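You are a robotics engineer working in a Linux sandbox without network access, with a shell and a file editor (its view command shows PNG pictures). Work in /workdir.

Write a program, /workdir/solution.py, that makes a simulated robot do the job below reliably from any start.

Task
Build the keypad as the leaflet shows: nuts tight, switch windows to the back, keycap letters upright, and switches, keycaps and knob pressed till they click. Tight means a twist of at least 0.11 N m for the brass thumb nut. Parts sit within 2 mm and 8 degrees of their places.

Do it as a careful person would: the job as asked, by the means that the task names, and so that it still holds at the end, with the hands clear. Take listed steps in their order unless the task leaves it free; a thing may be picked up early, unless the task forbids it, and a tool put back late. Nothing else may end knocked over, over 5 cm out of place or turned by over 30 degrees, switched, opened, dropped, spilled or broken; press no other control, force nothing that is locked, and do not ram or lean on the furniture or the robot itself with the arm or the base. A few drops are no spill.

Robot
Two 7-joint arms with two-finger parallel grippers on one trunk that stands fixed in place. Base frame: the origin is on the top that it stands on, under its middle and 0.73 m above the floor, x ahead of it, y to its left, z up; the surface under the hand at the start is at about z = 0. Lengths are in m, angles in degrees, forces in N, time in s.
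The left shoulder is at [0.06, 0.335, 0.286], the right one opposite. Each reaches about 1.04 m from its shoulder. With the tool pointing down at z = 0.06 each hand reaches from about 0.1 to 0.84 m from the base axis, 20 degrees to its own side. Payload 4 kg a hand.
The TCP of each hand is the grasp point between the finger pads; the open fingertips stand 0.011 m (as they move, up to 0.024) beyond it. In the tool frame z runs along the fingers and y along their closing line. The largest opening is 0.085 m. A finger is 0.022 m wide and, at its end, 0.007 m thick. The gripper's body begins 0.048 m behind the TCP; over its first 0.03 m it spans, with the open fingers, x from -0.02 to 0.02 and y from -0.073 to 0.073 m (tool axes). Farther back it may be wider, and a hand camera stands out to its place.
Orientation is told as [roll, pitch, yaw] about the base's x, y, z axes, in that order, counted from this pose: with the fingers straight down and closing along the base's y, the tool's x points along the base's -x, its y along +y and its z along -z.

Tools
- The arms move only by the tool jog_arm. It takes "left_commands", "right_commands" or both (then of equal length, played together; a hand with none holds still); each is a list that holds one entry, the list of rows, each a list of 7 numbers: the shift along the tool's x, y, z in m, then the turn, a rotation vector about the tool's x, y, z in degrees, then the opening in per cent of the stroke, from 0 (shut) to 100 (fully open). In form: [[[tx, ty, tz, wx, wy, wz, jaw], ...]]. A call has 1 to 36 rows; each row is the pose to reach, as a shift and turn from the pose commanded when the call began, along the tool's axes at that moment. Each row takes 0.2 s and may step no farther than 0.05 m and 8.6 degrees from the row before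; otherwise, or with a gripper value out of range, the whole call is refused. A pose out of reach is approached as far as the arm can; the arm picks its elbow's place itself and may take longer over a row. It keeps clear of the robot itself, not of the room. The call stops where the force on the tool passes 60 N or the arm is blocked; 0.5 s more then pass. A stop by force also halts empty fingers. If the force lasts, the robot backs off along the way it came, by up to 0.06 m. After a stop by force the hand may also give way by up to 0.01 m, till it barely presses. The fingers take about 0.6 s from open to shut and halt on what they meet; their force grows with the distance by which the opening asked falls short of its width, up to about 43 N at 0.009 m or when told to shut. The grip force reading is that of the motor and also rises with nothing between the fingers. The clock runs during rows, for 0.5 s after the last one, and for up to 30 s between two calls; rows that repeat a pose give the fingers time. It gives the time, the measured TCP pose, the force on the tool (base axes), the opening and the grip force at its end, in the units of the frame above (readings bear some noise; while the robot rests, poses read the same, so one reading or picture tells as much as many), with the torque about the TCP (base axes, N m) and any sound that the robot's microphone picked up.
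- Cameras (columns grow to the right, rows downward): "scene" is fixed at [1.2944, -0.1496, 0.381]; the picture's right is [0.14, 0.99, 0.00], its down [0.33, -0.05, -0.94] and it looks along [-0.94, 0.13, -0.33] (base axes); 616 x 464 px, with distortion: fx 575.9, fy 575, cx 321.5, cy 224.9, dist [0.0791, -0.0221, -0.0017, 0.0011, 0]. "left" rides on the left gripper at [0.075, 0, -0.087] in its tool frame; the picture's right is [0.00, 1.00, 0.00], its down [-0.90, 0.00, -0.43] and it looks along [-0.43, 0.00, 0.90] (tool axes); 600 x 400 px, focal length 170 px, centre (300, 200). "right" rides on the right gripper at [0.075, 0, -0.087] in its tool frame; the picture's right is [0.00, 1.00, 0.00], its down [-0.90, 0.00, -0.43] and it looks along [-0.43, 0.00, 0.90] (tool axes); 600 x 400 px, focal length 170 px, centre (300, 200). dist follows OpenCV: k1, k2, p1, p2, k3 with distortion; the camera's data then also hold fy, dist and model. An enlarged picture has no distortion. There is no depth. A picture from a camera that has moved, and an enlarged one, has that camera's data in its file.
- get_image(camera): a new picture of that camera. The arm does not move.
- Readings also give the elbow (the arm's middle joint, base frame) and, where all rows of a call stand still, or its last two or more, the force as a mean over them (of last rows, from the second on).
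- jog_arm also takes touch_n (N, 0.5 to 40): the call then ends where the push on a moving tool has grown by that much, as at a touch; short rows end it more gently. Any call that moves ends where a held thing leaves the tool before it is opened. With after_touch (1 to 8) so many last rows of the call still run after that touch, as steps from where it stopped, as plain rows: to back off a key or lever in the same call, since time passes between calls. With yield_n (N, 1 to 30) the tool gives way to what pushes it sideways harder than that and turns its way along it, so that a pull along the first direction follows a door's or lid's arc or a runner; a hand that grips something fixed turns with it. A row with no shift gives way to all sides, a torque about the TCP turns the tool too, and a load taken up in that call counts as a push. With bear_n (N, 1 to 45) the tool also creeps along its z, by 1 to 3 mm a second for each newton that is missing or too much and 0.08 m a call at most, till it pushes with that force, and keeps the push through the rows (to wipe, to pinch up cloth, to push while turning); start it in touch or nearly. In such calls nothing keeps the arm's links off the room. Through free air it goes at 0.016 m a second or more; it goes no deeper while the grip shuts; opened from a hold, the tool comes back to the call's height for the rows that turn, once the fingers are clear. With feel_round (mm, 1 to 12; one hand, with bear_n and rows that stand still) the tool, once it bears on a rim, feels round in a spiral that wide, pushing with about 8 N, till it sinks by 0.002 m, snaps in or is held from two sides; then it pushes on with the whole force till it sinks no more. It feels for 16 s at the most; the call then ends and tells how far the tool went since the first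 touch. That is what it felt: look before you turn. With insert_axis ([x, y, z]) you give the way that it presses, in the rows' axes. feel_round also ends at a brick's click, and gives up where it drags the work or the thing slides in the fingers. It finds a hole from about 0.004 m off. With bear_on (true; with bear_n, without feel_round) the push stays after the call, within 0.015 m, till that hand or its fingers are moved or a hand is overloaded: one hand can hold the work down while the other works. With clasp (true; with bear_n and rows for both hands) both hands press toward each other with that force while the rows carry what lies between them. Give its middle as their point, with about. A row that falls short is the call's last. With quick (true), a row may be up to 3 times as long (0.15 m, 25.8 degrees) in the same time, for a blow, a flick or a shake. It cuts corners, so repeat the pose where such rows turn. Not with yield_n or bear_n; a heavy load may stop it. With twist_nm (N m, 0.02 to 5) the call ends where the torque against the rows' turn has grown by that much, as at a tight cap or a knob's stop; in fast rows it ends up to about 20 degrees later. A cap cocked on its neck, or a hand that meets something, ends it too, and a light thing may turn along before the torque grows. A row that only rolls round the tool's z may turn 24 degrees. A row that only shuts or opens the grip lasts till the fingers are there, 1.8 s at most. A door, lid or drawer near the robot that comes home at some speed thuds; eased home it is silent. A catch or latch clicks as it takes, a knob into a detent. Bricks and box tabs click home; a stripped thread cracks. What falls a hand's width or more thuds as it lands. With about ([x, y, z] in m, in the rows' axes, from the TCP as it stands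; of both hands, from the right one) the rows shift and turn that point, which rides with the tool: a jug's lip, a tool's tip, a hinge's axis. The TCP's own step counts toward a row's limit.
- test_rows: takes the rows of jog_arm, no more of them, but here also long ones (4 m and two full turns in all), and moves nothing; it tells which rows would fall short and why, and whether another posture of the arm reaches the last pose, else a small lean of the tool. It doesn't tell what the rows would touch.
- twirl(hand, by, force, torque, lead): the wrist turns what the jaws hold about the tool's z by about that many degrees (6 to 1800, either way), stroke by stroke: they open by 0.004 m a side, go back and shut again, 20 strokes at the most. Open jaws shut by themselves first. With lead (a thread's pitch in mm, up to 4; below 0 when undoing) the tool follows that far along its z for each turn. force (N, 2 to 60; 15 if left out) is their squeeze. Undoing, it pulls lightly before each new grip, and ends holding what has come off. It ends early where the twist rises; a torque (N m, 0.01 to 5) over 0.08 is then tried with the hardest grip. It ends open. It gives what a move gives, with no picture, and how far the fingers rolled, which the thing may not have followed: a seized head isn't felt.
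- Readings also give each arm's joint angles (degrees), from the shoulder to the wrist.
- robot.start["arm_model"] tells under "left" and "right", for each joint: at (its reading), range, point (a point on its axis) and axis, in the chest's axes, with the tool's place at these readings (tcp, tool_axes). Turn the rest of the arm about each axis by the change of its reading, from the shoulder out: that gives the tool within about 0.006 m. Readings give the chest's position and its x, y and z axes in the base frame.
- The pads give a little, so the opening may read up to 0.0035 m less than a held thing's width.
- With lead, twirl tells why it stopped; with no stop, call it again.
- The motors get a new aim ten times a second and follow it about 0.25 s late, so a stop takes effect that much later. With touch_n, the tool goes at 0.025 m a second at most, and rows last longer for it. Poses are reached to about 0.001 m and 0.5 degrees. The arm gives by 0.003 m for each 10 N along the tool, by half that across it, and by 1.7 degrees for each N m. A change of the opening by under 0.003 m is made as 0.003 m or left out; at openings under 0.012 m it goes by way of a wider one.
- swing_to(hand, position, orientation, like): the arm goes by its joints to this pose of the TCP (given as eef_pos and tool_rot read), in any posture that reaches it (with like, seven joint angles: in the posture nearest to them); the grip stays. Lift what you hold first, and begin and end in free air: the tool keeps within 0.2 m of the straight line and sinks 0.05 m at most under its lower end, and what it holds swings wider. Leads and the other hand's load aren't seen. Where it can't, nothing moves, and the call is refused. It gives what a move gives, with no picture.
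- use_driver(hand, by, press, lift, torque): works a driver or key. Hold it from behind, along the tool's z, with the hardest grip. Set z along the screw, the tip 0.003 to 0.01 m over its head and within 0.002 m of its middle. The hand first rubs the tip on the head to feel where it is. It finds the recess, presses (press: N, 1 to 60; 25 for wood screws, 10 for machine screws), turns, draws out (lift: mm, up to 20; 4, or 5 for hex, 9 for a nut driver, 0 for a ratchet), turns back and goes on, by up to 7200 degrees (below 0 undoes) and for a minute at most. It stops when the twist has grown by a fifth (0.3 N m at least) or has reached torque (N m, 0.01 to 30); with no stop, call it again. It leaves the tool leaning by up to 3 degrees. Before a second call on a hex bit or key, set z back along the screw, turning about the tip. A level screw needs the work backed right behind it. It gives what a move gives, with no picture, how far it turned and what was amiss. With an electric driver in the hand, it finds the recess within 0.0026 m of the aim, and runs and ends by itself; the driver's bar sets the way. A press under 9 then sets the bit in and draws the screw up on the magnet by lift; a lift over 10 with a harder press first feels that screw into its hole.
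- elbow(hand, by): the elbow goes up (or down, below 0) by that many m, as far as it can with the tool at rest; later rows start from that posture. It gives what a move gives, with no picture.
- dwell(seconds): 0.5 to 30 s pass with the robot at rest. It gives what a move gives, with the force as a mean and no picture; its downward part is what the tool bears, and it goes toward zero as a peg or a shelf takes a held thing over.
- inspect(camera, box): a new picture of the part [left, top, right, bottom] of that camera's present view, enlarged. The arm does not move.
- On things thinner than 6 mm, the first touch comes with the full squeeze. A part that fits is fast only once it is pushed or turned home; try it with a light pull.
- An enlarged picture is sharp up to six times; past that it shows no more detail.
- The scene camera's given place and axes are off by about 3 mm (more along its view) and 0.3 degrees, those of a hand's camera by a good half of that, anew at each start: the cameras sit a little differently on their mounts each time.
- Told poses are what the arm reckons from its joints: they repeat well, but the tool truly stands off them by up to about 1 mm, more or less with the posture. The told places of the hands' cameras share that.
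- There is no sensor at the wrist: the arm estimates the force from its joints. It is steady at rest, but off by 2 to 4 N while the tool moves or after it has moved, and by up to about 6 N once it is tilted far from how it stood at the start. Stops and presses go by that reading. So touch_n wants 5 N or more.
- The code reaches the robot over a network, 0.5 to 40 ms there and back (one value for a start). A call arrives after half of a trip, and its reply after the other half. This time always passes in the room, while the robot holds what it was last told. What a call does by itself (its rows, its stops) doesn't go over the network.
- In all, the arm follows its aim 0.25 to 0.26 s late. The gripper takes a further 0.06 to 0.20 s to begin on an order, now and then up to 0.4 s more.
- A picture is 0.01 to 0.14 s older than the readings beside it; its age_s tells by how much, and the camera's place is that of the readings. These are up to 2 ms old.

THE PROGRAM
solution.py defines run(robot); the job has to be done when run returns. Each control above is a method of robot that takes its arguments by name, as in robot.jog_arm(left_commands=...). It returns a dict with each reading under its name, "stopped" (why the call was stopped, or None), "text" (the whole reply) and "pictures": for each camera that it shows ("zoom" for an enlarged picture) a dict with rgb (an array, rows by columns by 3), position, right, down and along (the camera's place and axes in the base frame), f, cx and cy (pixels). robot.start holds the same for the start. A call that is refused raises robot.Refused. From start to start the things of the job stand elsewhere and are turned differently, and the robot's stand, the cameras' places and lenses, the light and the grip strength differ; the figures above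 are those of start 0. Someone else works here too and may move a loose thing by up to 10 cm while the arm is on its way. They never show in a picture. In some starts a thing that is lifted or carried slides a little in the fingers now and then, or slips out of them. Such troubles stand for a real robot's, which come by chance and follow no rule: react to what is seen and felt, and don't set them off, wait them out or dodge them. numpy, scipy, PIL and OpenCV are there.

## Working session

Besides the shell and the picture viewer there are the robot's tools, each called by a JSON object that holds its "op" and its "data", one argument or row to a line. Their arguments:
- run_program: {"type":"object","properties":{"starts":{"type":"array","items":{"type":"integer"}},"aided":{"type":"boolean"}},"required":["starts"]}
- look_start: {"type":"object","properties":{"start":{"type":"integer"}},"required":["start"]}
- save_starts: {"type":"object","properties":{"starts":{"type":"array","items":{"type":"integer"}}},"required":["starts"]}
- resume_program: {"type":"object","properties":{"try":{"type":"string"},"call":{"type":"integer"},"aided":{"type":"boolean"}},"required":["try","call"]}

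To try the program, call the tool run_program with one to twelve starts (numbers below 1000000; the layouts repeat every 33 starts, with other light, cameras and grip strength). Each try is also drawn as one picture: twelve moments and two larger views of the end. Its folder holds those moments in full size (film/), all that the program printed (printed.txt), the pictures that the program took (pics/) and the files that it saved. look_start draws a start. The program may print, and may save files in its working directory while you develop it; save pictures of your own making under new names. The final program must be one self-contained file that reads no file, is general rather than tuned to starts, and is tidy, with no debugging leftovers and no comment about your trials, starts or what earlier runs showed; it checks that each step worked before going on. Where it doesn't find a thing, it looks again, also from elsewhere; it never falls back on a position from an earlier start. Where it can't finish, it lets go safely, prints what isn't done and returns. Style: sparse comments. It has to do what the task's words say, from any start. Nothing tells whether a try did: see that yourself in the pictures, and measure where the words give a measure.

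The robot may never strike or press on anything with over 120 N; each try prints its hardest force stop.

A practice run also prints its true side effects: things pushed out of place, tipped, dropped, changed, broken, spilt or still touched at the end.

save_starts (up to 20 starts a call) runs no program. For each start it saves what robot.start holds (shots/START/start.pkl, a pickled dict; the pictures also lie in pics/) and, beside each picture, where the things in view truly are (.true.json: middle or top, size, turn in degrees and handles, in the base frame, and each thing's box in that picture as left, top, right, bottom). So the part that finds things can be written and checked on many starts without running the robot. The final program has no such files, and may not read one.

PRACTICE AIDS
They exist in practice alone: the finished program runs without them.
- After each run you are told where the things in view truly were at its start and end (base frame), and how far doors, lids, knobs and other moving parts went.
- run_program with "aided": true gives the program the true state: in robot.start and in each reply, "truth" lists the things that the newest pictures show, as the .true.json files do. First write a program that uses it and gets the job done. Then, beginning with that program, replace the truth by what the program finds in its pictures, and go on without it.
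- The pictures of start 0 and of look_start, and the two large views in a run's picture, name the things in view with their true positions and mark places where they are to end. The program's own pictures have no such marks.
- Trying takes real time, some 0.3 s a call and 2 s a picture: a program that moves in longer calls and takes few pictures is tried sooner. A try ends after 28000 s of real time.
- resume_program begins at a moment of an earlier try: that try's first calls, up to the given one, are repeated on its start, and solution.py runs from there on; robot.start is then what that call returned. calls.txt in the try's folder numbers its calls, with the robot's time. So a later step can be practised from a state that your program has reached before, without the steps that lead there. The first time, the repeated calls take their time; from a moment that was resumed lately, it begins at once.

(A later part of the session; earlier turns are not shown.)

```bash
cd /workdir/dev; cat src/15_parts.py; cat src/50_handle.py
```

```text
# ---------------------------------------------------------------- the kit (mm)

KEYS = {"green": (-17.05, -9.525), "yellow": (2, -9.525), "blue": (21.05, -9.525), "red": (2, 9.525),
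        "purple": (53, -9.525)}
LETTERS = {"green": (13.3, [(-27, -31, -5, 33, 4, 33, 26, -31), (-16, -10, 20, -11)]),
           "yellow": (12.3, [(19, 23, 10, 30, -12, 31, -24, 20, -19, 7, 17, -4, 22, -18, 12, -30, -13, -30, -25, -21)]),
           "blue": (14, [(-26, 31, -26, -31, 7, -31, 23, -14, 24, 13, 6, 30, -28, 30)]),
           "red": (13.3, [(-41, 30, -22, -33, 0, 31, 23, -33, 42, 31)]),
           "purple": (8, [(-59, 14, -52, 14, -51, -10, -59, -17, -69, -12), (-38, 14, -38, -12, -27, -17, -15, -11, -15, 14),
                          (-2, -15, 1, 15, 13, -15, 27, 15, 28, -15), (41, -15, 41, 13, 60, 14, 64, 0, 44, -5)])}
STUDS = [(-78, 8), (78, 8)]
ENCODER = (-46, 0)
BASE_TOP = 14
PITCH = 0.8 * MM
SQUARE = (0, 90, 180, 270)
OFFSETS = (0, -2.5, 2.5, -6, 6, -9, 9)


def base_shape():
    shape = Shape(3.1)
    shape.box("dark", 179.4, 55.6, 0, BASE_TOP)
    shape.above(BASE_TOP - 1)
    shape.step = 1.3 * MM
    for stud in STUDS:
        shape.loft("metal", *[circle(d, z, *stud, 12) for d, z in ((5, BASE_TOP), (5, 29.3), (2.6, 31))])
    return shape.done()


def board_shape():
    shape = Shape(3.1)
    shape.box("green", 176, 52, 0, 1.6)
    for hole in STUDS + list(KEYS.values()):
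        shape.opening("metal", circle(5.1, 1.6, *hole, 12))
    shape.box("metal", 11.8, 11.8, 1.6, 7.6, *ENCODER)
    shape.loft("metal", *[circle(d, z, *ENCODER, 12) for d, z in ((6, 7.6), (6, 19), (4, 20))])
    return shape.done()


def plate_shape():
    shape = Shape(3.1)
    shape.box("shade", 176, 52, 0, 5, top="light")
    for hole in [ENCODER, *KEYS.values()]:
        shape.opening("light", oblong(14.1, 14.1, 5, *hole))
    for hole in STUDS:
        shape.opening("light", circle(5, 5, *hole, 12))
    return shape.done()


def block_shape():
    shape = Shape(3.1)
    shape.box("dark", 236, 95, 0, 14)
    shape.above(13)
    return shape.done()


def nut_shape():
    shape = Shape(1.3)
    shape.loft("metal", circle(15.85, 0), circle(15.85, 12), top="brass")
    shape.opening("metal", circle(5.4, 12))
    shape.opening("metal", circle(7.4, 0), -Z)
    return shape.done()


def switch_shape(colour):
    shape = Shape(1.3)
    shape.loft(colour, circle(1, 0, sides=6), circle(3.8, 1.6, sides=6), circle(3.8, 3, sides=6))
    shape.loft(colour, oblong(11.5, 11.5, 3), oblong(13.9, 13.9, 4.6), oblong(13.9, 13.9, 7.8))
    shape.box(colour, 15.6, 15.6, 7.8, 8.6)
    shape.loft(colour, oblong(14.3, 14.3, 8.6), oblong(12.7, 12.7, 14))
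    for pin in ((-3.81, 2.54), (2.54, 5.08)):
        shape.box("light", 1, 1, 0, 3, *pin)
    shape.box("light", 8.1, 3.75, 11.5, 14.3, 0, 5)
    shape.box("dark", 4.04, 1.26, 14, 18.1)
    shape.box("dark", 1.26, 4.04, 14, 18.1)
    return shape.done()


def cap_shape(colour):
    shape, wider = Shape(1.3), 4.76 * (colour == "purple")
    shape.loft(colour, *[oblong(d + wider, d, z, corner=0.45) for d, z in ((17.45, 0), (17.45, 4.2), (14.2, 9.9), (13, 10.5))])
    shape.mark("dark" if colour == "yellow" else "light", 10.5, *LETTERS[colour])
    shape.mark("dark", 0, 20, [(-11, -11, 11, -11, 11, 11, -11, 11, -11, -11, 11, 11)])
    return shape.done()


def knob_shape():
    shape = Shape(1.3)
    shape.loft("metal", *[circle(d, z, sides=24) for d, z in ((20.9, 0), (20.5, 15.2), (19.7, 16))])
    shape.mark("dark", 0, 62, [(0, 0, 0, 0)])
    return shape.done()


def pads_shape(opening):
    """The finger pads in the tool frame, with only those edges that stand free in the hand's picture."""
    shape, tip, inner = Shape(0.5), fingertip(opening) / MM + 0.15, opening / 2 / MM + 0.1
    side = [(10.85, tip - 37.3)] + [(6.55 + 4.3 * np.cos(a), tip - 4.3 + 4.3 * np.sin(a))
                                    for a in np.linspace(0, np.pi / 2, 5)]
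    profile = side + [(-x, z) for x, z in side[::-1]]
    for faces in ((inner + 6.7, inner), (-inner, -inner - 6.7)):
        shape.loft("dark", *[np.array([(x, y, z) for x, z in profile]) * MM for y in faces])
    shape.samples = [s for s in shape.samples if s[0][2] / MM > tip - (35 if s[0][0] < 0 else 10)]
    return shape.done()


def pinches(width, yaws, centre, face, pitches, depths, offsets=(0,), extra=0.0):
    """Grips on two opposite faces of the given half sizes: tool pose, width and cost of each."""
    points = np.array([(u, 0, v) for u in np.linspace(-1, 1, 9) * face[0] for v in np.linspace(-1, 1, 7) * face[1]]) * MM
    tip, grips = fingertip(width * MM), []
    for pitch, depth, offset in itertools.product(pitches, depths, offsets):
        tool = turn(Y, pitch) @ DOWN @ shift(offset * MM, 0, depth * MM - tip)
        x, _, z = apply(inv(tool), points).T
        held = np.mean((np.abs(x) < 0.0105) & (z < tip))
        cost = extra + 3 * (1 - held) + abs(offset) / 8 + abs(wrap(pitch, 90)) / 30
        if held > 0.2:
            grips += [(pose(np.array(centre) * MM) @ turn(Z, yaw) @ tool, width * MM, cost) for yaw in yaws]
    return grips


class Part:
    """seat is its place on the base, at is where it was last seen, known is whether that was from close by.

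    tilts are the ways it can lie, from upright to the worst; twins are the turns that leave it the same;
    proud is how far it stands over its seat before it is pressed or screwed down.
    """

    def __init__(self, name, paint, shape, seat, grips, proud=0, tilts=(0,), twins=(np.eye(4),)):
        self.name, self.kind, self.paint, self.shape = name, name.split()[-1], paint, shape
        self.seat, self.proud, self.small = pose(np.array(seat) * MM), proud * MM, bool(shape.half[0] < 0.02)
        self.grips, self.widths, self.costs = (np.array(column) for column in zip(*grips))
        self.tilts, self.twins, self.sides = tilts, np.array(twins), (0,) if len(twins) > 1 else SQUARE
        self.rests = [self.lying(tilt, side) for tilt in tilts for side in (self.sides if tilt % 180 else (0,))]
        self.ways_down = np.array([self.lying(tilt, side) for tilt in {*tilts, *(15, 30) * self.small}
                                   for side in (SQUARE if tilt % 180 else (0,))])
        self.bulk = np.array([bulk(*np.c_[points.min(0), points.max(0)] / MM) for points, _ in shape.solids])
        self.straight = self.grips[:, 2, 2] < -0.999
        self.detail = shape if name in ("board", "plate") else shape.creased()
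        self.top = 2 * shape.half[2] if self.small else shape.solids[0][0][:, 2].max()
        self.snaps = self.kind in ("switch", "keycap", "knob")
        self.at = self.missed_at = None
        self.known = self.mounted = self.clicked = self.done = False
        self.hue, self.not_at, self.laid_to = "yellow" if paint == "brass" else paint, [], np.zeros(2)
        self.tries = self.shoves = 0

    def lying(self, tilt, side=0):
        """Its pose when it lies with that tilt over the origin."""
        return self.grounded(turn(X, tilt) @ turn(Z, side))

    def grounded(self, T):
        return pose((*-apply(T, self.shape.middle)[:2], -self.foot(T))) @ T

    def foot(self, T):
        return apply(T, self.shape.corners)[:, 2].min()

    @property
    def middle(self):
        return apply(self.at, self.shape.middle)

    @property
    def found_anew(self):
        return self.missed_at is not None and norm((self.middle - self.missed_at)[:2]) < (2 if self.small else 4) * MM

    def missing(self, T):
        """Notes that it is not at the pose where it should be."""
        self.at, self.missed_at = None, np.minimum(apply(T, self.shape.middle), (9, 9, 0.03))
        self.known = self.mounted = self.done = False
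        self.laid_to = np.zeros(2)
        return Trouble(f"the {self.name} is not where it should be")


def kit():
    """The base, then the parts in the leaflet's order."""
    slants, any_pitch = range(-60, 61, 10), range(-180, 180, 10)
    round_twins = [turn(Z, a) for a in range(0, 360, 15)]
    plate_top = BASE_TOP + 1.6 + 5

    def by_sides(width, height, half, depths):
        return [grip for x in range(-75, 76, 15)
                for grip in pinches(width, (0, 180), (x, 0, height), (8, half), slants, depths, (0, -7, 7), abs(x) / 25)]

    def cap_grips(wider):
        return [grip for yaws, more in (((0, 180), 0), ((90, 270), wider))
                for grip in pinches(17.45 + more, yaws, (0, 0, 2.6), (7, 1.6), any_pitch, (0.5, 1.6, 3.5, 6), OFFSETS)]

    # At yaw 0 the hand hides the board's long end from its camera.
    board_grips = [grip for yaw in SQUARE for grip in
                   pinches(11.8, (yaw,), (*ENCODER, 5), (5.5, 2.5), slants, (0, 1, 2.4), OFFSETS, 4 * (yaw == 0))]
    nut_grips = pinches(16.2, (0,), (0, 0, 7), (2, 5), any_pitch, (1.5, 3, 5.5), OFFSETS)
    switch_grips = (pinches(15.6, SQUARE, (0, 0, 11), (6, 1.5), (0,), (2.2,), OFFSETS)
                    + pinches(15.6, SQUARE, (0, 0, 8.4), (7, 0.3), any_pitch, (2, 4, 6), OFFSETS))
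    return [
        Part("base", "dark", base_shape(), (0, 0, 0), by_sides(56, 8, 5, (2, 5.5))),
        Part("board", "green", board_shape(), (0, 0, BASE_TOP), board_grips),
        Part("plate", "light", plate_shape(), (0, 0, BASE_TOP + 1.6), by_sides(52, 3, 2, (2.3, 4))),
        # The first nut may drag the plate round; about the right stud, the encoder in its window soon stops that.
        *[Part(f"{side} nut", "brass", nut_shape(), (*stud, plate_top), nut_grips, 4.4, (0, 90, 180), round_twins)
          for side, stud in zip(HANDS[::-1], STUDS[::-1])],
        *[Part(f"{colour} switch", colour, switch_shape(colour), (*key, plate_top - 7.8), switch_grips, 1.2, (0, 30, 104, 142))
          for colour, key in KEYS.items()],
        *[Part(f"{colour} keycap", colour, cap_shape(colour), (*key, plate_top + 6.1),
               cap_grips(4.76 * (colour == "purple")), 1.7, (0, 105, 180)) for colour, key in KEYS.items()],
        Part("knob", "metal", knob_shape(), (*ENCODER, plate_top + 2.1),
             pinches(20.8, (0,), (0, 0, 9), (2, 6), any_pitch, (2, 4, 7), OFFSETS), 1.7, (0, 90, 180), round_twins)]
# ---------------------------------------------------------------- picking and placing

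PLAY = 4 * MM
Stance = namedtuple("Stance", "cost arm at grip width play joints")


class Handler(Finder):
    def crowding(self, stance, part, obstacles):
        """A cost for how near the hand comes to things; inf if it would touch any."""
        T, opening = stance.at @ stance.grip, stance.width + 2 * stance.play
        hand, around = hand_bulk(opening, max(stance.width - 2 * MM, 0)), hand_bulk(opening, stance.width + 2 * MM)
        near = gaps(placed(T, hand), obstacles, 3 * MM)
        if (near.min() < 0.1 * MM or not stance.arm.load and clearance(placed(stance.grip, around), part.bulk) < 0.5 * MM
                or clearance(placed(np.array([T @ BACK, UP @ T]), hand), obstacles) < 0.009):
            return np.inf
        elbow_room = clearance(stance.arm.bulk(stance.joints, []), obstacles, 0.04)
        return np.sum((1 - near / (3 * MM)) ** 2) + (4 - 100 * elbow_room if elbow_room > 0.01 else np.inf)

    def cheapest(self, part, arms, poses, grips, widths, costs, play, onward=lambda arm, i, k: 0):
        """The best way for a hand to hold a part in one of some poses, or None."""
        tools, obstacles, options, best = poses[:, None] @ grips, self.obstacles(part), [], None
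        costs = costs + np.where(lowest(placed(tools, hand_bulk(max(widths) + 2 * play, max(widths)))) > 0.6 * MM, 0, np.inf)
        i, k = np.nonzero(np.isfinite(costs))
        for arm in arms:
            T = tools[i, k]
            cost, joints = arm.reach(T, T @ BACK, UP @ T)
            cost += costs[i, k] + np.abs(joints - arm.joints).max(-1) / 200 + self.staleness(T, 0.01)
            options += [(cost[n], arm, n, joints[n]) for n in np.flatnonzero(np.isfinite(cost))]
        limit = np.inf
        for cost, arm, n, joints in sorted(options, key=first):
            if cost >= limit:
                break
            stance = Stance(cost, arm, poses[i[n]], grips[k[n]], widths[k[n]], play, joints)
            cost += self.crowding(stance, part, obstacles)
            cost += onward(arm, i[n], k[n]) if cost < limit else 0
            if cost < limit:
                T = tools[i[n], k[n]]
                path = np.array([arm.follow(joints, each) for each in (T, T @ BACK, UP @ T)])
                if arm.leeway(path).min() > 3 and clearance(arm.bulk(path, []), obstacles) >= 0.01:
                    limit, best = cost, stance._replace(cost=cost)
        return best

    def seating(self, arm, part, grip, width):
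        """How a hand with this grip brings the part onto its seat, or None."""
        if part is self.base or angle(grip[:3, 2], -Z) > 15:
            return None
        return self.cheapest(part, [arm], self.base.at @ part.seat @ part.twins, grip[None], [width], 0, MM)

    def releases(self, poses, grips, width):
        """For each pose with each grip, how far the part would fall when let go of, and the cost."""
        tools = poses[:, None] @ grips
        tilt, lean = np.degrees(np.arccos(np.clip(np.broadcast_arrays(poses[:, None, 2, 2], -tools[..., 2, 2]), -1, 1)))
        fall = np.maximum(0.8 * MM - lowest(placed(tools, hand_bulk(width + 2 * PLAY, width))), 0)
        level = np.abs(tools[..., 2, 1]) < 0.15
        return fall, np.where(level & (fall < 4 * MM), tilt / 5 + (lean / 45) ** 2 + fall / MM, np.inf)

    def grasps(self, part):
        """Two finders of grasps for a part at a pose: with one it goes straight to its seat, with the other aside."""
        @cache
        def seating(arm, k):
            stance = self.seating(arm, part, part.grips[k], part.widths[k])
            return stance.cost if stance else np.inf

        def straight(T, play):
            return self.cheapest(part, self.arms, T @ part.twins, part.grips, part.widths,
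                                 np.where(part.straight, part.costs, np.inf), play, lambda arm, i, k: seating(arm, k))

        def aside(T, play):
            costs = part.costs + self.releases(part.ways_down, part.grips, part.widths.max())[1].min(0)
            return self.cheapest(part, self.arms, T @ part.twins, part.grips, part.widths, costs, play)

        return straight, aside

    def plan(self, part):
        for play, grasp in itertools.product((PLAY, 1.5 * MM), self.grasps(part)):
            if stance := grasp(part.at, play):
                return stance
        return part.small and self.snatching(part)

    def snatching(self, part):
        """Any grasp that gets a small part out of a tight place, with the pads on its outermost corners."""
        options = []
        for yaw in range(0, 360, 10):
            corners = apply(turn(Z, -yaw) @ part.at, part.shape.corners) / MM
            y = corners[:, 1]
            outer = corners[(y > y.max() - 0.3) | (y < y.min() + 0.3)]
            middle, (length, width, height) = (outer.min(0) + outer.max(0)) / 2, np.ptp(outer, axis=0)
            grips = pinches(width, (0,), middle, (length / 2 + 2, height / 2), range(-60, 61, 15), (1.5, 3, 4.5, 6), OFFSETS)
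            options += [(inv(part.at) @ turn(Z, yaw) @ grip, width * MM, 3 * cost + length) for grip, _, cost in grips]
        return self.cheapest(part, self.arms, part.at[None], *map(np.array, zip(*options)), 2 * MM)

    def approach(self, arm, T, joints):
        off, turned = apart(arm.aim, T)
        if off < 0.01 and turned < 10:
            arm.move(T)
        else:
            self.travel(arm, T, joints)

    def poking(self, part, arms, points, leans, costs=0, onward=lambda arm, tool: 0):
        """How shut fingers can stand at one of some points, given in a part's frame, or None."""
        tools = np.array([turn(Z, heading(part.at) + bearing) @ turn(Y, lean) @ turn(Z, yaw) @ DOWN @ shift(z=-fingertip(0))
                          for lean in leans for bearing in range(0, 360 if lean else 1, 45) for yaw in SQUARE])
        tools[:, 2, 3] += 0.6 * MM - lowest(placed(tools, hand_bulk(2 * MM)))
        costs = np.add.outer(np.broadcast_to(costs, len(points)), 10 * (1 + tools[:, 2, 2])).ravel()
        tools = np.concatenate([pose(point) @ tools for point in apply(part.at, points)])
        return self.cheapest(part, arms, part.at[None], inv(part.at) @ tools, np.zeros(len(tools)), costs, MM,
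                             lambda arm, i, k: onward(arm, tools[k]))

    def poke(self, stance, height):
        arm, tool = stance.arm, stance.at @ stance.grip
        arm.grip(0)
        self.approach(arm, UP @ tool, stance.joints)
        arm.move(shift(z=height) @ tool, 0.005, touch_n=15)

    def shove(self, part):
        """Moves a part that no hand can take toward open room, with shut fingers behind it or on its top."""
        def room(way):
            return sum(weight * clearance(placed(pose(step * way) @ part.at, part.bulk), things, 0.03)
                       for step in steps for weight, things in ((3, self.fixed()), (1, obstacles)))

        def lane(arm, tool):
            tools = np.array([pose(step * side) @ tool for side in (Z, way) for step in steps])
            hand = placed(np.r_[tools, [UP @ tools[-1]]], hand_bulk(2 * MM))
            return arm.reach(tool, tools[-1], UP @ tools[-1])[0] if clearance(hand, obstacles) > MM else np.inf

        def behind():
            outline = ConvexHull((corners - part.middle)[:, :2]).equations
            edge = np.min(-outline[:, 2] / np.maximum(-outline[:, :2] @ way[:2], 1e-6))
            heights = np.arange(2 * MM, max(corners[:, 2].max() - 2 * MM, 3 * MM), 2 * MM)
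            points = np.array([(*(part.middle - (edge + gap) * way)[:2], z) for gap in (0.012, 0.018) for z in heights])
            return self.poking(part, self.arms, apply(inv(part.at), points), (0, 25, 45), 200 * points[:, 2], lane)

        def on_top():
            return self.poking(part, self.arms, [(0, 0, part.top + 6 * MM)], (0, 25), 0, lane)

        obstacles, corners, steps = self.obstacles(part)[1:], apply(part.at, part.shape.corners), np.linspace(0.005, 0.04, 8)
        ways = sorted((turn(Z, a)[:3, 0] for a in range(0, 360, 15)), key=room, reverse=True)[:14]
        means = [(behind, 0, {"touch_n": 10})]
        part.shoves += 1
        if not part.small and part.shoves % 3:
            means.insert(0, (on_top, -8 * MM, {"bear_n": 7}))
        for (placing, height, feel), way in itertools.product(means, ways):
            if stance := placing():
                self.tried += [stance.at @ stance.grip] * 3
                self.poke(stance, height)
                stance.arm.move(pose(steps[-1] * way) @ stance.arm.aim, 0.003, **feel)
                stance.arm.move(UP @ stance.arm.aim, 0.008)
                part.at = pose((steps[-1] - 6 * MM) * way) @ part.at
                return

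    def pick(self, part):
        for spot in [spot for spot in self.spots if norm(spot.point - part.middle) < 0.04 and spot.strength > 0.4]:
            if spot in self.spots:
                self.study(spot)
        for _ in range(3):
            stance, before = self.plan(part), part.at
            if not stance:
                if part.found_anew and clearance(placed(part.at, part.bulk), self.fixed()) > -4 * MM:
                    self.shove(part)
                self.forget(part)
                raise Trouble(f"no hand can take the {part.name}")
            arm, tool = stance.arm, stance.at @ stance.grip
            arm.grip(stance.width + 2 * stance.play)
            self.approach(arm, tool @ BACK, stance.joints)
            self.review(arm, part)
            moved = part.at @ inv(before)
            off, turned = apart(tool, moved @ tool)
            if off < 3 * MM and turned < 6:
                break
        tool = moved @ tool
        arm.move(tool, 0.005, touch_n=12)
        if MM < (inv(arm.tool) @ tool)[2, 3] < 2.5 * MM:
            arm.move(pose((tool - arm.tool)[:3, 3]) @ tool)
        if (inv(arm.tool) @ tool)[2, 3] > 1.5 * MM or apart(arm.tool, tool)[0] > 2.5 * MM:
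            self.tried += [tool] * 3
            arm.move(tool @ BACK, 0.008)
            self.forget(part)
            self.rummage(part, part.missed_at)
            raise Trouble(f"the fingers met something at the {part.name}")
        self.tried.append(tool)
        arm.take(part, stance.width)
        arm.hold = pose((inv(arm.tool) @ tool)[:3, 3] * [1, 0, 1]) @ inv(stance.grip)
        part.at, part.known = None, False
        arm.move(UP @ tool, 0.008)
        self.check_hold(arm)
        return arm

    def check_hold(self, arm, least=0.4):
        """Measures how the part sits in the fingers."""
        part, guess = arm.load, arm.tool @ arm.hold
        views, axes, pinch = self.views(arm, part, guess), arm.tool[:3, :3], apply(inv(arm.hold), 0.02 * Z)
        T, agreement = fit(part.detail, guess, views, (2, 0.3, 1, 0.5, 3, 0.5), 1.5 * MM, axes)
        if agreement < 0.75:
            loose = (8, 0.03, 8, 1, 40, 1)
            for x, z, pitch in itertools.product((0, -3, 3), (0, 4), (0, -20, 20)):
                start = nudged(guess, np.r_[axes @ (x, 0, z) * MM, np.radians(pitch) * axes[:, 1]], pinch)
                start = fit(part.shape, start, views, loose, 4 * MM, axes)[0]
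                slid, better = fit(part.detail, guess, views, loose, 2 * MM, axes, start=start)
                better -= 0.1 + apart(guess, slid)[1] / 300
                if better > agreement:
                    T, agreement = slid, better
        if agreement < least:
            raise Trouble(f"the {part.name} sits badly in the fingers")
        arm.hold = inv(arm.tool) @ T

    def sites(self, part):
        """Free poses on the table that both hands reach, each with a cost."""
        points = np.array([(x, y, 0) for x in np.arange(0.2, 0.65, 0.015) for y in np.arange(-0.3, 0.31, 0.015)])
        obstacles, (length, depth, _) = self.obstacles(part)[1:], part.shape.half
        spine = [(x * (length - depth), 0, 0.01) for x in ((0,) if part.small else np.linspace(-1, 1, 5))]
        for yaw in range(0, 180, 20):
            laid = points + apply(turn(Z, yaw), spine)[:, None]
            room = np.min([norm(np.maximum(np.abs(apply(inv(box), laid)) - box[3, :3], 0)) - box[3, 3]
                           for box in obstacles], (0, 1)) - depth
            cost = 100 * np.maximum(0.05 - room, 0) + 10 * norm(points - (0.4, 0, 0))
            cost[room < 0.008] = np.inf
            for _ in range(5):
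                k = cost.argmin()
                if cost[k] < np.inf:
                    yield from ((flat(*points[k], yaw + back), cost[k]) for back in (0, 180))
                cost[norm(points - points[k]) < 0.06] = np.inf

    def put_aside(self, arm, drawback=None):
        """Lays the held part down, as nearly upright as the grip allows, and best where it can go on to its seat."""
        def onward(arm, i, k):
            if drawback:
                return 3 * drawback(poses[i])
            return 0 if poses[i, 2, 2] < 0.8 or straight(pose(poses[i, :3, 3] * (1, 1, 0)) @ turn(Z, heading(poses[i])), PLAY) else 2.5

        part, grip, obstacles = arm.load, inv(arm.hold)[None], self.obstacles()[1:]
        ways = np.array([*part.ways_down, part.grounded(DOWN @ arm.hold)])
        falls, costs = (column[:, 0] for column in self.releases(ways, grip, arm.width))
        costs[-1] = 100 if part.small or np.isinf(costs[0]) else np.inf
        options = [(site @ shift(z=fall) @ T, cost + more + 2 * (site @ T)[0, 2]) for site, more in self.sites(part)
                   for T, fall, cost in zip(ways, falls, costs) if cost < np.inf
                   and (part.small or clearance(placed(site @ T, part.bulk), obstacles) > 0.007)]
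        poses, costs = np.array([T for T, _ in options]), np.array([[cost] for _, cost in options])
        straight = self.grasps(part)[0]
        stance = options and self.cheapest(part, [arm], poses, grip, [arm.width], costs, PLAY, onward)
        if not stance:
            raise Trouble(f"there is no room for the {part.name}")
        self.approach(arm, UP @ stance.at @ stance.grip, stance.joints)
        self.check_hold(arm, 0)
        arm.move(shift(z=-0.5 * MM) @ stance.at @ inv(arm.hold), 0.004, touch_n=10)
        self.let_go(arm, stance.at, PLAY)
        self.forget(part)

    def let_go(self, arm, T, play):
        arm.grip(arm.width + 2 * play)
        arm.load.at, arm.load = T, None
        arm.move(arm.aim @ BACK, 0.008)
```

```bash
cd /workdir/dev; cat src/40_bench.py; cat src/60_build.py
```

```text
# ---------------------------------------------------------------- getting about

BACK, UP = shift(z=-0.05), shift(z=0.045)
LEANS = [(0, 0), (20, 0), (40, 0), (55, 0), (-20, 0), (-40, 70), (-40, -70)]
TABLE = bulk(3000, 3000, (-200, 0))
POST = joined([bulk(20, 20, (-40, 15), 32), bulk(0, 0, (0, 70), 45), bulk((-95, 76), 26, (85, 107), 6),
               bulk(0, 0, (0, 1500), 32)])


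class Bench:
    """The arms, what is known to stand around them, and the ways in between."""

    def __init__(self, robot):
        self.robot = robot
        readings = dict(robot.start)
        self.arms = [Arm(robot, name, readings) for name in HANDS]
        self.parts = kit()
        self.base = self.parts[0]
        self.fixtures = {"robot": joined(POST, *[arm.column for arm in self.arms])}
        self.area = np.array([(-0.1, -0.72), (1.05, 0.72)])
        self.spots, self.tried, self.dice = [], [], np.random.default_rng(0)

    def other(self, arm):
        return self.arms[arm is self.arms[0]]

    def fixed(self):
        return joined(*self.fixtures.values(), *[placed(part.at, part.bulk) for part in self.parts if part.mounted])

    def obstacles(self, without=None):
        parts = [placed(part.at, part.bulk) for part in self.parts if part.at is not None and part is not without]
        spots = [placed(pose(spot.point), bulk(6, 6, 6, 7)) for spot in self.spots if spot.strength > 0.4]
        return joined(TABLE, *self.fixtures.values(), *parts, *spots)

    def route(self, arm, goal, obstacles, detours=0):
        """Joint waypoints to the goal and the room that they sweep, or None. Detours are waypoints drawn by chance."""
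        def raised(joints, height):
            T = arm.frames(joints)[7]
            lift, outward = max(height - T[2, 3], 0), (T[:3, 3] - arm.shoulder) * [1, 1, 0]
            return arm.follow(joints, pose(lift * (Z - unit(outward) * (norm(outward) - 0.4))) @ T)

        def sweep(i, j):
            path = np.linspace(nodes[i], nodes[j], int(lengths[i, j] / 4))
            tcp = arm.frames(path)[7, :, :3, 3]
            if (norm(tcp - np.linspace(tcp[0], tcp[-1], len(tcp))).max() > 0.17
                    or tcp[:, 2].min() < tcp[[0, -1], 2].min() - 0.035 or shaky(path).any() and not shaky(path[0])):
                return None
            swept = arm.bulk(path)
            return swept if clearance(swept, obstacles) > (first_gap if i == 0 else 0.008) - 0.002 else None

        start = arm.joints
        first_gap = clearance(arm.bulk(start), obstacles, 0.008)
        nodes = [raised(joints, height) for height in (0.1, 0.17, 0.26, 0.36) for joints in (start, (start + goal) / 2, goal)]
        nodes += [arm.follow(joints, pose(0.07 * way + 0.03 * Z) @ arm.frames(joints)[7])
                  for way in (X, -X, Y, -Y) for joints in (start, goal)]
        nodes += [joints + (-out, -lift, 0, fold, 0, 0, 0) for joints in np.linspace(start, goal, 5)
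                  for out, lift, fold in ((20, 8, 0), (50, 20, 0), (0, 15, 0), (0, 40, 0), (0, 45, 25))]
        nodes += [np.array([bearing, 8, 0, 98, 0, 74, joints[6]]) for bearing in (0, 30) for joints in (start, goal)]
        nodes += [self.dice.normal(self.dice.choice([start, goal, *nodes[:12]]), self.dice.uniform(8, 30)) for _ in range(detours)]
        nodes = np.array([start, goal] + [joints for joints in nodes if arm.leeway(joints).min() > 3
                                          and clearance(arm.bulk(joints), obstacles) > 0.006])
        lengths = np.abs(nodes[:, None] - nodes).max(2) + norm(nodes[:, None, :4] - nodes[:, :4]) / 2 + 20
        checked = {}
        while True:
            before = dijkstra(lengths, indices=0, return_predecessors=True)[1]
            if before[1] < 0:
                return None
            chain = [1]
            while chain[0]:
                chain.insert(0, before[chain[0]])
            legs = list(zip(chain, chain[1:]))
            for leg in legs:
                if leg not in checked:
                    checked[leg] = sweep(*leg)
                if checked[leg] is None:
                    lengths[leg] = np.inf
                    break
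            else:
                return nodes[chain[1:]], joined(*[checked[leg] for leg in legs])

    def park(self, arm, room):
        """Takes an arm up and out of the given room."""
        other = self.other(arm)
        obstacles = joined(self.obstacles(), other.bulk(other.joints))
        options = []
        for (lean, elbow, wrist), bearing in itertools.product(
                ((8, 98, 74), (0, 85, 60), (-20, 100, 50), (28, 45, 102)), (-25, 0, -60, -90, 12, 25)):
            joints = np.array([bearing, lean, 0, elbow, 0, wrist, np.clip(arm.joints[6], -90, 90)])
            gap = clearance(arm.bulk(joints), room, 0.1)
            if gap > 0 and clearance(arm.bulk(joints), obstacles, 0.012) >= 0.012:
                options.append((np.abs(joints - arm.joints).max() / 4000 - gap, joints))
        for detours, (_, joints) in itertools.product((0, 100), sorted(options, key=first)):
            way = self.route(arm, joints, obstacles, detours)
            if way:
                return self.drive(arm, way[0])
        raise Trouble(f"the {arm.name} arm can't make way")

    def drive(self, arm, waypoints, T=None):
        for k, joints in enumerate(waypoints, 1):
            arm.swing(joints, T if k == len(waypoints) else None)

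    def travel(self, arm, T, joints):
        """Brings the tool to a pose in free air, in about the given posture."""
        goal = arm.follow(joints, T)
        other = self.other(arm)
        obstacles = joined(self.obstacles(), placed(np.eye(4), other.bulk(other.joints), 5 * MM) if other.busy else [])
        way = arm.leeway(goal).min() > 1 and (self.route(arm, goal, obstacles) or self.route(arm, goal, obstacles, 100))
        if not way:
            self.tried += [T, T @ inv(BACK), inv(UP) @ T] * 3
            raise Trouble(f"the {arm.name} arm has no free way")
        room = joined(way[1], placed(shift(z=-0.06), arm.bulk(goal)))
        if not other.busy and clearance(other.bulk(other.joints), room, 0.04) < 0.04:
            try:
                self.park(other, room)
            except Trouble:
                self.park(arm, other.bulk(other.joints))
                raise
        self.drive(arm, way[0], T)

    def staleness(self, tools, reach):
        """A cost for tool poses like those that have been tried in vain."""
        return sum(np.exp(-(norm(tools[..., :3, 3] - T[:3, 3]) / reach) ** 2
                          - 3 * np.sum((tools - T)[..., :3, :3] ** 2, (-1, -2))) for T in self.tried)

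    def vantage(self, point, distance):
        """Takes a hand to where its camera faces a point, if it can from a new side; gives that arm."""
        options = []
        for arm in self.arms:
            across = unit(np.cross(point - arm.shoulder, Z))
            for (lean, skew), farther in itertools.product(LEANS, (0, 0.06, 0.14)):
                leaning = pose(point) @ turn(apply(turn(Z, skew), across), lean)
                T = np.array([leaning @ turn(Z, yaw) @ DOWN @ shift(z=0.1 - distance - farther) for yaw in range(0, 360, 30)])
                cost, joints = arm.reach(T)
                cost += (np.abs(joints - arm.joints).max(1) / 60 + (abs(lean) + abs(skew)) / 12 + farther * 35
                         + 6 * self.staleness(T, 0.04))
                options += [(c, arm, t, q) for c, t, q in zip(cost, T, joints) if c < np.inf]
        obstacles = self.obstacles()
        for _, arm, T, joints in sorted(options, key=first):
            if clearance(arm.bulk(joints), obstacles, 0.02) >= 0.02:
                self.tried.append(T)
                self.travel(arm, T, joints)
                return arm
        raise Trouble("no hand can look there")
# ---------------------------------------------------------------- the assembly

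SEATED = 2.3 * MM
TRIES = 30
EASY = 3.5


class Builder(Handler):
    def sight_keypad(self, arm, views, without=None):
        """Measures anew where the keypad stands, as this arm reckons it; gives its shape."""
        shape, screens = Shape(0), []
        for part in self.parts:
            if part.done and part is not without:
                shape.join(part.detail, part.seat[:3, 3])
                if part.kind == "plate":
                    shape.above(BASE_TOP + 3)
            elif part.mounted:
                screens += [(part.shape, shift(z=z) @ part.at) for z in (0, part.proud)]
        shape.done()
        for view in views if arm.load else ():
            for box in placed(view.tool @ arm.hold, arm.load.bulk, MM):
                view.cover(hull(box))
        near = [shift(x * MM, y * MM) for x, y in ((0, 0), (0, 2), (0, -2), (2, 0), (-2, 0))]
        far = [nudged(np.eye(4), np.radians([0, 0, 0, 0, 0, -yaw]), np.array([*stud, 0]) * MM)
               for yaw in (2, 4, 6) for stud in STUDS] + [shift(x * MM, y * MM) for x in (4, -4) for y in (4, -4)]
        best = 0, None
        for k, start in enumerate(near + far):
            if best[0] < (0.85 if k < len(near) else 0.75):
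                best = max(best, fit(shape, self.base.at, views, (3, 3, 0.01, 0.01, 0.01, 2), 2 * MM, screens=screens,
                                     start=self.base.at @ start)[::-1], key=first)
        self.base.known = best[0] > 0.5
        if not self.base.known:
            raise Trouble("the keypad is not where it was")
        self.set_keypad(best[1])
        return shape

    def set_keypad(self, T):
        for part in self.parts:
            if part.mounted:
                part.at = None if T is None else T @ part.seat

    def find_keypad(self):
        top, T = [part for part in self.parts[:3] if part.mounted][-1], self.base.at
        self.set_keypad(None)
        top.at, top.known = T @ top.seat, False
        try:
            self.find(top)
            T, self.base.known = flat(*top.at[:2, 3], 0, heading(top.at)), True
        finally:
            self.set_keypad(T)

    def seat_views(self, arm, part):
        return [arm.look(apply(self.base.at, point), zoom) for point, zoom in ((part.seat[:3, 3], 5), (0.02 * Z, 3))]

    def side_views(self, arm):
        """Pictures of the keypad from both sides, past the long part in the hand."""
        start = arm.aim
        for y in (0.055, -0.045):
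            for x in (0, 0.03, -0.03):
                T = pose(self.base.at[:3, :3] @ (x, y, 0)) @ start
                joints = arm.follow(arm.joints, T)
                if arm.leeway(joints).min() > 1 and clearance(arm.bulk(joints), self.obstacles()) > 0.006:
                    arm.move(T)
                    break
            yield from (arm.look(apply(self.base.at, np.array([*stud, 20]) * MM), 4) for stud in STUDS)

    def height(self, arm, part):
        """How far a mounted part is seen to stand over its seat."""
        views, before = self.seat_views(arm, part), self.base.at
        shape = self.sight_keypad(arm, views, part)
        fits = [(*fit(part.detail, shift(z=z) @ keypad @ part.seat, views, (0.2, 1, 2, 0.5, 0.5, 2), 1.5 * MM,
                      arm.tool[:3, :3], [(shape, keypad)]), keypad)
                for keypad in [self.base.at] + [before] * (not part.small) for z in {0, part.proud / 2, part.proud}]
        T, agreement, keypad = max(fits, key=itemgetter(1))
        self.set_keypad(keypad)
        if agreement < 0.4:
            raise part.missing(part.at)
        return (T - part.at)[2, 3]

    def line_up(self, arm, seat):
        """The tool pose that puts the held part on a seat, from fresh pictures of both."""
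        views = self.seat_views(arm, arm.load) if arm.load.small else list(self.side_views(arm))
        self.sight_keypad(arm, views)
        arm.move(shift(z=0.025) @ self.base.at @ seat @ inv(arm.hold))
        self.check_hold(arm)
        return self.base.at @ seat @ inv(arm.hold)

    def lower(self, arm, goal):
        """Lets the held part down, rubbing it round if it rides on a rim; tells whether it went in."""
        part, top, rubbing, arm.clicked = arm.load, 0.023, [], False
        for radius, slack in np.array([(1, 1), (1.7, 1.3), (2.4, 1.5), (0, 1.7)]) * MM:
            arm.jog(rubbing + [shift(z=z) @ goal for z in np.linspace(top, part.proud - 2.5 * MM, 12)], touch_n=15)
            height = (arm.tool - goal)[2, 3]
            if arm.clicked or height < part.proud + slack * (3 if part.kind == "knob" else 1):
                return True
            above, top = (height - MM, height - 2 * MM) if part.small else (0.018, 0.011)
            rubbing = [shift(r * np.cos(6 * a), r * np.sin(6 * a), z) @ goal @ turn(Z, 500 * r * np.sin(4 * a))
                       for a, z in np.linspace((0, above), (np.pi, top), 24) for r in [radius * np.sin(a)]]
            arm.move(rubbing[0] if radius else UP @ goal, 0.008)
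        return False

    def mount(self, arm):
        """Puts the held part on its seat, or aside if the grip won't do."""
        part = arm.load
        harmless_fall = shift(z=0 if part.small else MM)
        for _ in range(3):
            stance = self.seating(arm, part, harmless_fall @ inv(arm.hold), arm.width)
            if not stance:
                return self.put_aside(arm)
            self.tried.append(stance.at @ stance.grip)
            self.approach(arm, UP @ stance.at @ stance.grip, stance.joints)
            goal = self.line_up(arm, inv(self.base.at) @ stance.at)
            if apart(arm.aim, goal)[1] > 7:
                arm.move(shift(z=0.02) @ arm.aim)
            elif self.lower(arm, goal):
                break
        else:
            raise Trouble(f"the {part.name} does not go in")
        if part.snaps:
            self.press(arm)
        # Some push is kept till the fingers are open, so that they don't pull the part back out.
        arm.move(shift(z=(arm.tool - goal)[2, 3] - 1.5 * MM) @ goal, 0.002)
        self.let_go(arm, self.base.at @ part.seat, MM if part.small else PLAY)
        part.mounted, part.clicked = True, part.snaps and arm.clicked
        part.done = part.clicked or self.height(arm, part) < SEATED and not part.proud

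    def press(self, arm):
        """Pushes down ever harder, till something has clicked."""
        for _ in range(9):
            if not arm.clicked and arm.read("contact_force")[2] < 46:
                arm.move(shift(z=-3.5 * MM) @ arm.aim, 0.002)

    def push_home(self, part):
        """Tells by touch whether a part is down on its seat; a push fit is pressed first and must have clicked."""
        self.free_hands()
        stance = self.poking(part, self.arms, [(0.04 * (not part.small), 0.012 * (not part.small), part.top)], [0])
        if not stance:
            raise Trouble(f"no hand can press the {part.name}")
        arm, tool = stance.arm, stance.at @ stance.grip
        arm.clicked = False
        self.poke(stance, -3 * MM)
        if part.snaps:
            self.press(arm)
        down = abs((arm.tool - tool)[2, 3] + 0.6 * MM) < (SEATED if part.kind == "nut" else 1.5 * MM)
        arm.move(UP @ tool, 0.008)
        if not part.snaps:
            return down
        part.clicked = arm.clicked or part.clicked and down
        return part.clicked

    def turnings(self, nut, choices=1, margin=0.02):
        """Ways to turn a nut: a cost, a stance, half a stroke, and a stance in which the other hand bars the keypad's way."""
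        yaws, width, end = np.arange(0, 360, 15), nut.widths[0], np.sign(nut.seat[0, 3])
        options, obstacles = [], self.obstacles(nut)
        grips = np.array([shift(z=0.006 + fingertip(width)) @ turn(Z, yaw) @ DOWN for yaw in yaws])
        tools, hand = np.array([nut.at @ grips, UP @ nut.at @ grips]), hand_bulk(width + 2 * PLAY, width)
        free = [clearance(placed(T, hand), obstacles) > 2 * MM for T in tools.swapaxes(0, 1)]
        room = np.min(np.where(free, 90, np.minimum(np.abs(wrap(yaws[:, None] - yaws)), 90)), 1) - 15
        for arm, most in itertools.product(self.arms, (75, 45)):
            cost, joints = arm.reach(*tools)
            half = np.minimum(np.minimum(room, most), arm.leeway(joints)[:, 6] - 25)
            cost += np.where(half < 45, np.inf, (75 - half) / 20 + 1 - end * grips[:, 0, 0]) + self.staleness(tools[0], 0.01)
            options += [((rank, cost[k]), Stance(cost[k], arm, nut.at, grips[k], width, PLAY, joints[k]), half[k])
                        for rank, k in enumerate(np.argsort(cost)[:2 * choices:2]) if cost[k] < np.inf]
        beside = [end * np.array([-x, y, 0]) * MM + 4 * MM * Z for x in (72, 40) for y in (41, 47)]
        for _, stance, half in sorted(options, key=first):
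            swept = stance.arm.bulk(stance.joints + np.outer(np.linspace(-half, half, 7), np.eye(7)[6]), hand)
            if clearance(stance.arm.bulk(stance.joints, []), obstacles) < 0.01:
                continue
            self.fixtures["hand"] = joined(placed(np.array([np.eye(4), UP]), swept, margin))
            barring = self.poking(self.base, [self.other(stance.arm)], beside, (15, 30, 45))
            del self.fixtures["hand"]
            if barring:
                crossed = stance.arm.side * (apply(barring.at @ barring.grip, -WRIST * Z) - nut.at[:3, 3])[1]
                yield stance.cost + barring.cost + 20 * max(crossed + 0.05, 0), stance, half, barring

    def screw(self, nut):
        """Runs a nut down and tightens it; tells whether it is tight and on the plate."""
        plans = list(self.turnings(nut, 2)) or list(self.turnings(nut, 8, 0.012))
        if not plans:
            raise Trouble(f"no hand can turn the {nut.name}")
        _, (_, arm, _, grip, width, play, joints), half, barring = min(plans, key=first)
        self.tried += [nut.at @ grip, barring.at @ barring.grip]
        self.poke(barring, 4 * MM)
        barring.arm.busy = True
        arm.grip(width + 2 * play)
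        self.approach(arm, UP @ nut.at @ grip, joints)
        to_go = 360 * (min(self.height(arm, nut) - 0.5 * MM, nut.proud) / PITCH - 0.25)
        arm.roll(-half)
        arm.move(nut.at @ grip @ turn(Z, -half), 0.005, touch_n=15)
        tight = False
        while not tight and to_go > -1500:
            before = nut.at
            if to_go > 0:
                arm.spin(2 * half, width - 5 * MM)
            else:
                tight = arm.tighten(2 * half)
            to_go -= half * (4 if to_go > 0 else 2)
            self.sight_keypad(arm, self.seat_views(arm, nut))
            if apart(before, nut.at)[1] > 2:
                to_go = min(to_go, 0)
            arm.move(nut.at @ grip @ turn(Z, -half))
        arm.move(UP @ arm.aim)
        return tight and (self.height(arm, nut) < SEATED or self.push_home(nut))

    def awkwardness(self, T):
        """The cost of the hardest step with the base at this pose; inf if the hands can't do every step there."""
        kept = [part.at for part in self.parts], self.fixtures, self.tried
        self.fixtures = {name: placed(np.eye(4), boxes, 5 * MM * (name not in ("block", "rest")))
                         for name, boxes in self.fixtures.items()}
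        self.base.at, self.tried, worst = T, [], EASY
        for part in self.parts[1:]:
            seatings = (self.seating(arm, part, part.grips[k], part.widths[k])
                        for k in np.flatnonzero(part.straight & (part.costs < 2.5)) for arm in self.arms)
            if worst < np.inf and not any(seatings):
                worst = np.inf
            part.at, least = T @ part.seat, np.inf
            if worst < np.inf and part.kind == "nut":
                for cost, *_ in self.turnings(part):
                    if (least := min(least, cost)) < worst:
                        break
                worst = max(worst, least)
        for part, at in zip(self.parts, kept[0]):
            part.at = at
        self.fixtures, self.tried = kept[1:]
        return worst - EASY

    def advance(self, part):
        """Takes the next step with a part."""
        self.free_hands()
        if "block" not in self.fixtures:
            self.survey()
        if self.base.mounted and not self.base.known:
            self.find_keypad()
        if part.mounted and part.kind == "nut":
            part.done = self.screw(part)
        elif part.mounted:
            part.mounted = part.done = self.push_home(part)
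            if not part.done:
                self.forget(part)
        elif part is self.base:
            self.find(part)
            part.mounted = part.done = min(self.awkwardness(part.at), TRIES / 2) < part.tries
            if not part.done:
                self.put_aside(self.pick(part), self.awkwardness)
        else:
            self.find(part)
            self.mount(self.pick(part))

    def free_hands(self):
        """Draws the hands back from the work and from each other, and lays down what they hold."""
        for arm in sorted(self.arms, key=lambda arm: arm.busy):
            if arm.busy or clearance(arm.bulk(arm.joints), self.obstacles()) < 0.008:
                if not arm.load and arm.opening > arm.asked + 2 * MM:
                    arm.grip(arm.opening + PLAY)
                arm.move(UP @ arm.aim if arm.load or arm.busy else arm.aim @ BACK, 0.008)
            arm.busy, other = False, self.other(arm)
            if other.busy:
                with suppress(Trouble):
                    self.park(arm, placed(UP @ UP, other.bulk(other.joints)))
        for arm in self.arms:
            if arm.load:
                self.put_aside(arm)

    def next_part(self):
        """The first part that still needs work. A push fit beside which a pop was heard does so anew."""
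        pressed = [part for part in self.parts[:4:-1] if part.mounted]
        for arm in self.arms:
            if arm.popped_at is not None and pressed:
                min(pressed, key=lambda part: norm((part.at[:3, 3] - arm.popped_at)[:2]).round(4)).done = False
            arm.popped_at = None
        waiting = [part for part in self.parts if not part.done and not (part.mounted and part.tries >= TRIES)]
        return waiting[0] if waiting and waiting[0].tries < TRIES else None

    def attempt(self, step, *arguments):
        try:
            step(*arguments)
        except (Trouble, self.robot.Refused, ValueError, cv2.error) as trouble:
            print(trouble)

    def withdraw(self, arm):
        if arm.load:
            arm.move(shift(z=-arm.aim[2, 3]) @ arm.aim, 0.005, touch_n=10)
            self.let_go(arm, arm.tool @ arm.hold, PLAY)
        if lowest(arm.bulk(arm.joints)) < 0.12:
            self.park(arm, bulk(3000, 3000, (0, 100)))

    def look_over(self):
        """A last look at the whole keypad: a part that isn't seen on its seat needs work anew."""
        self.free_hands()
        arm = self.vantage(self.base.middle, 0.26)
        self.sight_keypad(arm, self.views(arm, self.base, self.base.at))
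        for part in self.parts:
            if part.kind in ("keycap", "knob"):
                T, quality = self.compare(arm, part)
                part.done = quality > 0.4 and norm((T - part.at)[:2, 3]) < 6 * MM

    def build(self):
        looks = 0
        while part := self.next_part():
            part.tries += 1
            if part.tries == 1:
                self.tried = []
            self.attempt(self.advance, part)
            if all(part.done for part in self.parts) and (looks := looks + 1) < 3:
                self.attempt(self.look_over)

    def finish(self):
        self.attempt(self.free_hands)
        for arm in sorted(self.arms, key=lambda arm: not arm.load):
            self.attempt(self.withdraw, arm)
        undone = [part.name for part in self.parts if not part.done]
        print(f"Not done: {', '.join(undone)}." if undone else "The keypad is built.")


def run(robot):
    builder = Builder(robot)
    try:
        builder.build()
    finally:
        builder.finish()
```

```bash
cd /workdir/dev; cat fake.py; cat pa.py; ls sw*.py; cat sub.py; cat build.sh
```

```text
"""kinematic fake: planner test on all layouts"""
from rp import *
import lib
from lib import *
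from lay import things
from cu import tname
import time
class Fake:
    class Refused(Exception): pass
    def __init__(s,k): s.start=pickle.load(open(f'/workdir/shots/{k}/start.pkl','rb'))
def setq(a,q):
    assert np.isfinite(q).all() and a.leeway(q).min()>0,('unreachable',a.name,q)
    T=a.frames(q)[7];r=a.readings;r[a.name+'_joint angles']=q;r[a.name+'_eef_pos']=T[:3,3];r[a.name+'_tool_rot']=Rotation.from_matrix((T@DOWN)[:3,:3]).as_euler('xyz',degrees=True);a.aim=T
def jog(a,poses,op=None,**o):
    for T in poses: setq(a,a.follow(a.joints,T))
    a.readings[a.name+'_gripper_width']=a.width if a.load else a.asked;return dict(stopped=None,text='',heard='snap')
def sw(a,q,T=None): a.readings['clock']+=np.abs(q-a.joints).max()/18+1;setq(a,q)
Arm.jog=jog;Arm.swing=sw;Arm.look=lambda *a:None;Arm.tighten=lambda *a:True
class FB(Builder):
    def survey(s):
        for a in s.arms: setq(a,np.array([22.5,18,0,75,0,87,-22.]))
    def find(s,p):
        if p.at is None: p.at=s.last;s.spots=[]
        s.vantage(p.middle,.19 if p.small else .24);p.known=True
    def let_go(s,a,T,pl): s.last=T;Builder.let_go(s,a,T,pl)
    def forget(s,p): p.known=False
    def study(s,sp): s.spots.remove(sp)
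    def review(s,*a): pass
    def check_hold(s,a,*x): a.readings[a.name+'_gripper_width']=a.width
    def sight_keypad(s,*a): pass
    def height(s,*a): return 0
    def put_aside(s,a,*x):
        p=a.load;g=inv(a.hold);Builder.put_aside(s,a,*x);t=angle(s.last[:3,2],Z);s.msg.append('%s p%.0f>t%.0f'%(p.name[:9],angle(g[:3,2],-Z),t))
        if t<35: p.at=flat(*s.last[:2,3],0,heading(s.last))
def make(k):
    B=FB(Fake(k));B.msg=[];T=things(k);B.arms[0].readings['clock']=0
    for t in T:
        P=flat(*t['centre'][:2],0,t['yaw'])
        if t['name']=='keypad leaflet':
            wall=turn(Z,90*round(t['yaw']/90));wall=wall@shift(y=max(wall[:3,1]@P[:3,3]+WALL,B.arms[0].shoulder[1]+.09))
            B.fixtures.update(leaflet=placed(P,LEAFLET,3*MM),wall=placed(wall,bulk(3000,(0,500),(0,2000))))
        if t['name']=='black parts block': B.fixtures['block']=placed(P,BLOCK)
        if t['name']=='board rest': B.fixtures['rest']=placed(P,REST)
    rng=np.random.default_rng(k)
    for p in B.parts:
        t=[t for t in T if t['name']==tname(p)]
        if t:
            t=t[0];T.remove(t);tilt=t['tilt']*p.small
            p.at=flat(*t['centre'][:2],max(t['foot_top_z'][0],0)+.016*(t['tilt']>1 and not p.small),t['yaw'])@p.lying(tilt,0)
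    for p in B.parts:
        if p.at is None: p.at=flat(*list(B.sites(p))[4][0][:3,3],rng.uniform(0,360))
    return B
def one(k):
    B=make(k);lib.print=lambda m:'built' in str(m) or B.msg.append(str(m)[:50]);t0=time.time()
    try: B.survey();B.build();B.finish()
    except AssertionError as e:
        import traceback;B.msg.append(str(e)+str([f.name for f in traceback.extract_tb(e.__traceback__)][2:-2]))
    return '%d cpu%.0f sw%.0f %s %s'%(k,time.time()-t0,B.arms[0].readings['clock'],[p.name for p in B.parts if not p.done][:1],list(dict.fromkeys(B.msg)))
if __name__=='__main__':
    from multiprocessing import Pool
    for r in Pool(2).imap(one,[int(a) for a in sys.argv[1:]] or range(33)): print(r,flush=True)
from cs import *
import collections
np.set_printoptions(precision=0,suppress=True,linewidth=200)
def tilt(T): 
    u=T[2,:3];return '%3.0f@%4.0f'%(angle(u,Z),np.degrees(np.arctan2(-u[1],-u[0])))
out=[]
for f in sorted(glob.glob('/workdir/runs/*/cases.pkl')):
    run=f.split('/')[-2]
    if run<'034': continue
    C=pickle.load(open(f,'rb'));log=open(f[:-9]+'log.txt').read().split('\n')
    for l in log:
        if ' put_aside' in l and '!!' not in l:
            n=int(l.split()[0][1:]);h=[c for c in C if c['name']=='check_hold' and c['n']<n]
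            if len(h)<2: continue
            c=h[-1];p=partof(c)
            if not p.small: continue
            k=c['args'][1][0][1];T=c['arms'][k]['aim']@c['arms'][k]['hold']
            nx=[d for d in C if d['name']=='identify' and d['n']>n and d['result'][0]=='L' and KIT[d['result'][1][0][1]] is p]
            pl=[d for d in C if d['name']=='plan' and d['n']<n][-1]
            T0=pl['parts'][KIT.index(p)]['at']
            a,b=run.split('_start');out.append({**h[-2],'run':'%d_%s'%(int(a),b)})
            q=c['readings'][HANDS[k]+'_joint angles'];q0=h[-2]['readings'][HANDS[k]+'_joint angles']
            if p.kind=='switch': print(run[1:3],b,n,p.name[:4],'from',tilt(T0),'ax','xy'[int(abs(c['arms'][k]['hold'][1,1])>.7)],'rel',tilt(T),'lean %2.0f'%angle(c['arms'][k]['aim'][:3,2],-Z),'q6 %3.0f %3.0f'%(q0[5],q[5]),'->',tilt(nx[0]['result'][1][1][1]) if nx else None)
pickle.dump(out,open('pa.pkl','wb'));print(len(out))
sw.py
sw2.py
sw3.py
sw4.py
import glob
def sub(old,new,count=1):
    hits=[f for f in glob.glob('/workdir/dev/src/*.py') if old in open(f).read()]
    assert len(hits)==1,(hits,old)
    s=open(hits[0]).read();assert count==0 or s.count(old)==count,(s.count(old),old)
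    open(hits[0],'w').write(s.replace(old,new))
def cut(a,b,new):
    hits=[f for f in glob.glob('/workdir/dev/src/*.py') if a in open(f).read()]
    assert len(hits)==1,(hits,a)
    s=open(hits[0]).read();assert s.count(a)==1,a;i=s.index(a);j=s.index(b,i+1) if b else len(s)
    open(hits[0],'w').write(s[:i]+new+s[j:])
#!/bin/bash
# build.sh [extra.py ...]: concatenates src/*.py (+ extras) into solution.py and dev/lib.py
cd /workdir/dev
python3 - "$@" <<'P'
import glob,sys
s='\n\n\n'.join(open(f).read().strip('\n') for f in sorted(glob.glob('src/*.py')))+'\n'
open('lib.py','w').write(s)
for f in sys.argv[1:]: s+='\n\n'+open(f).read()
compile(s,'s','exec')
open('../solution.py','w').write(s)
P
```

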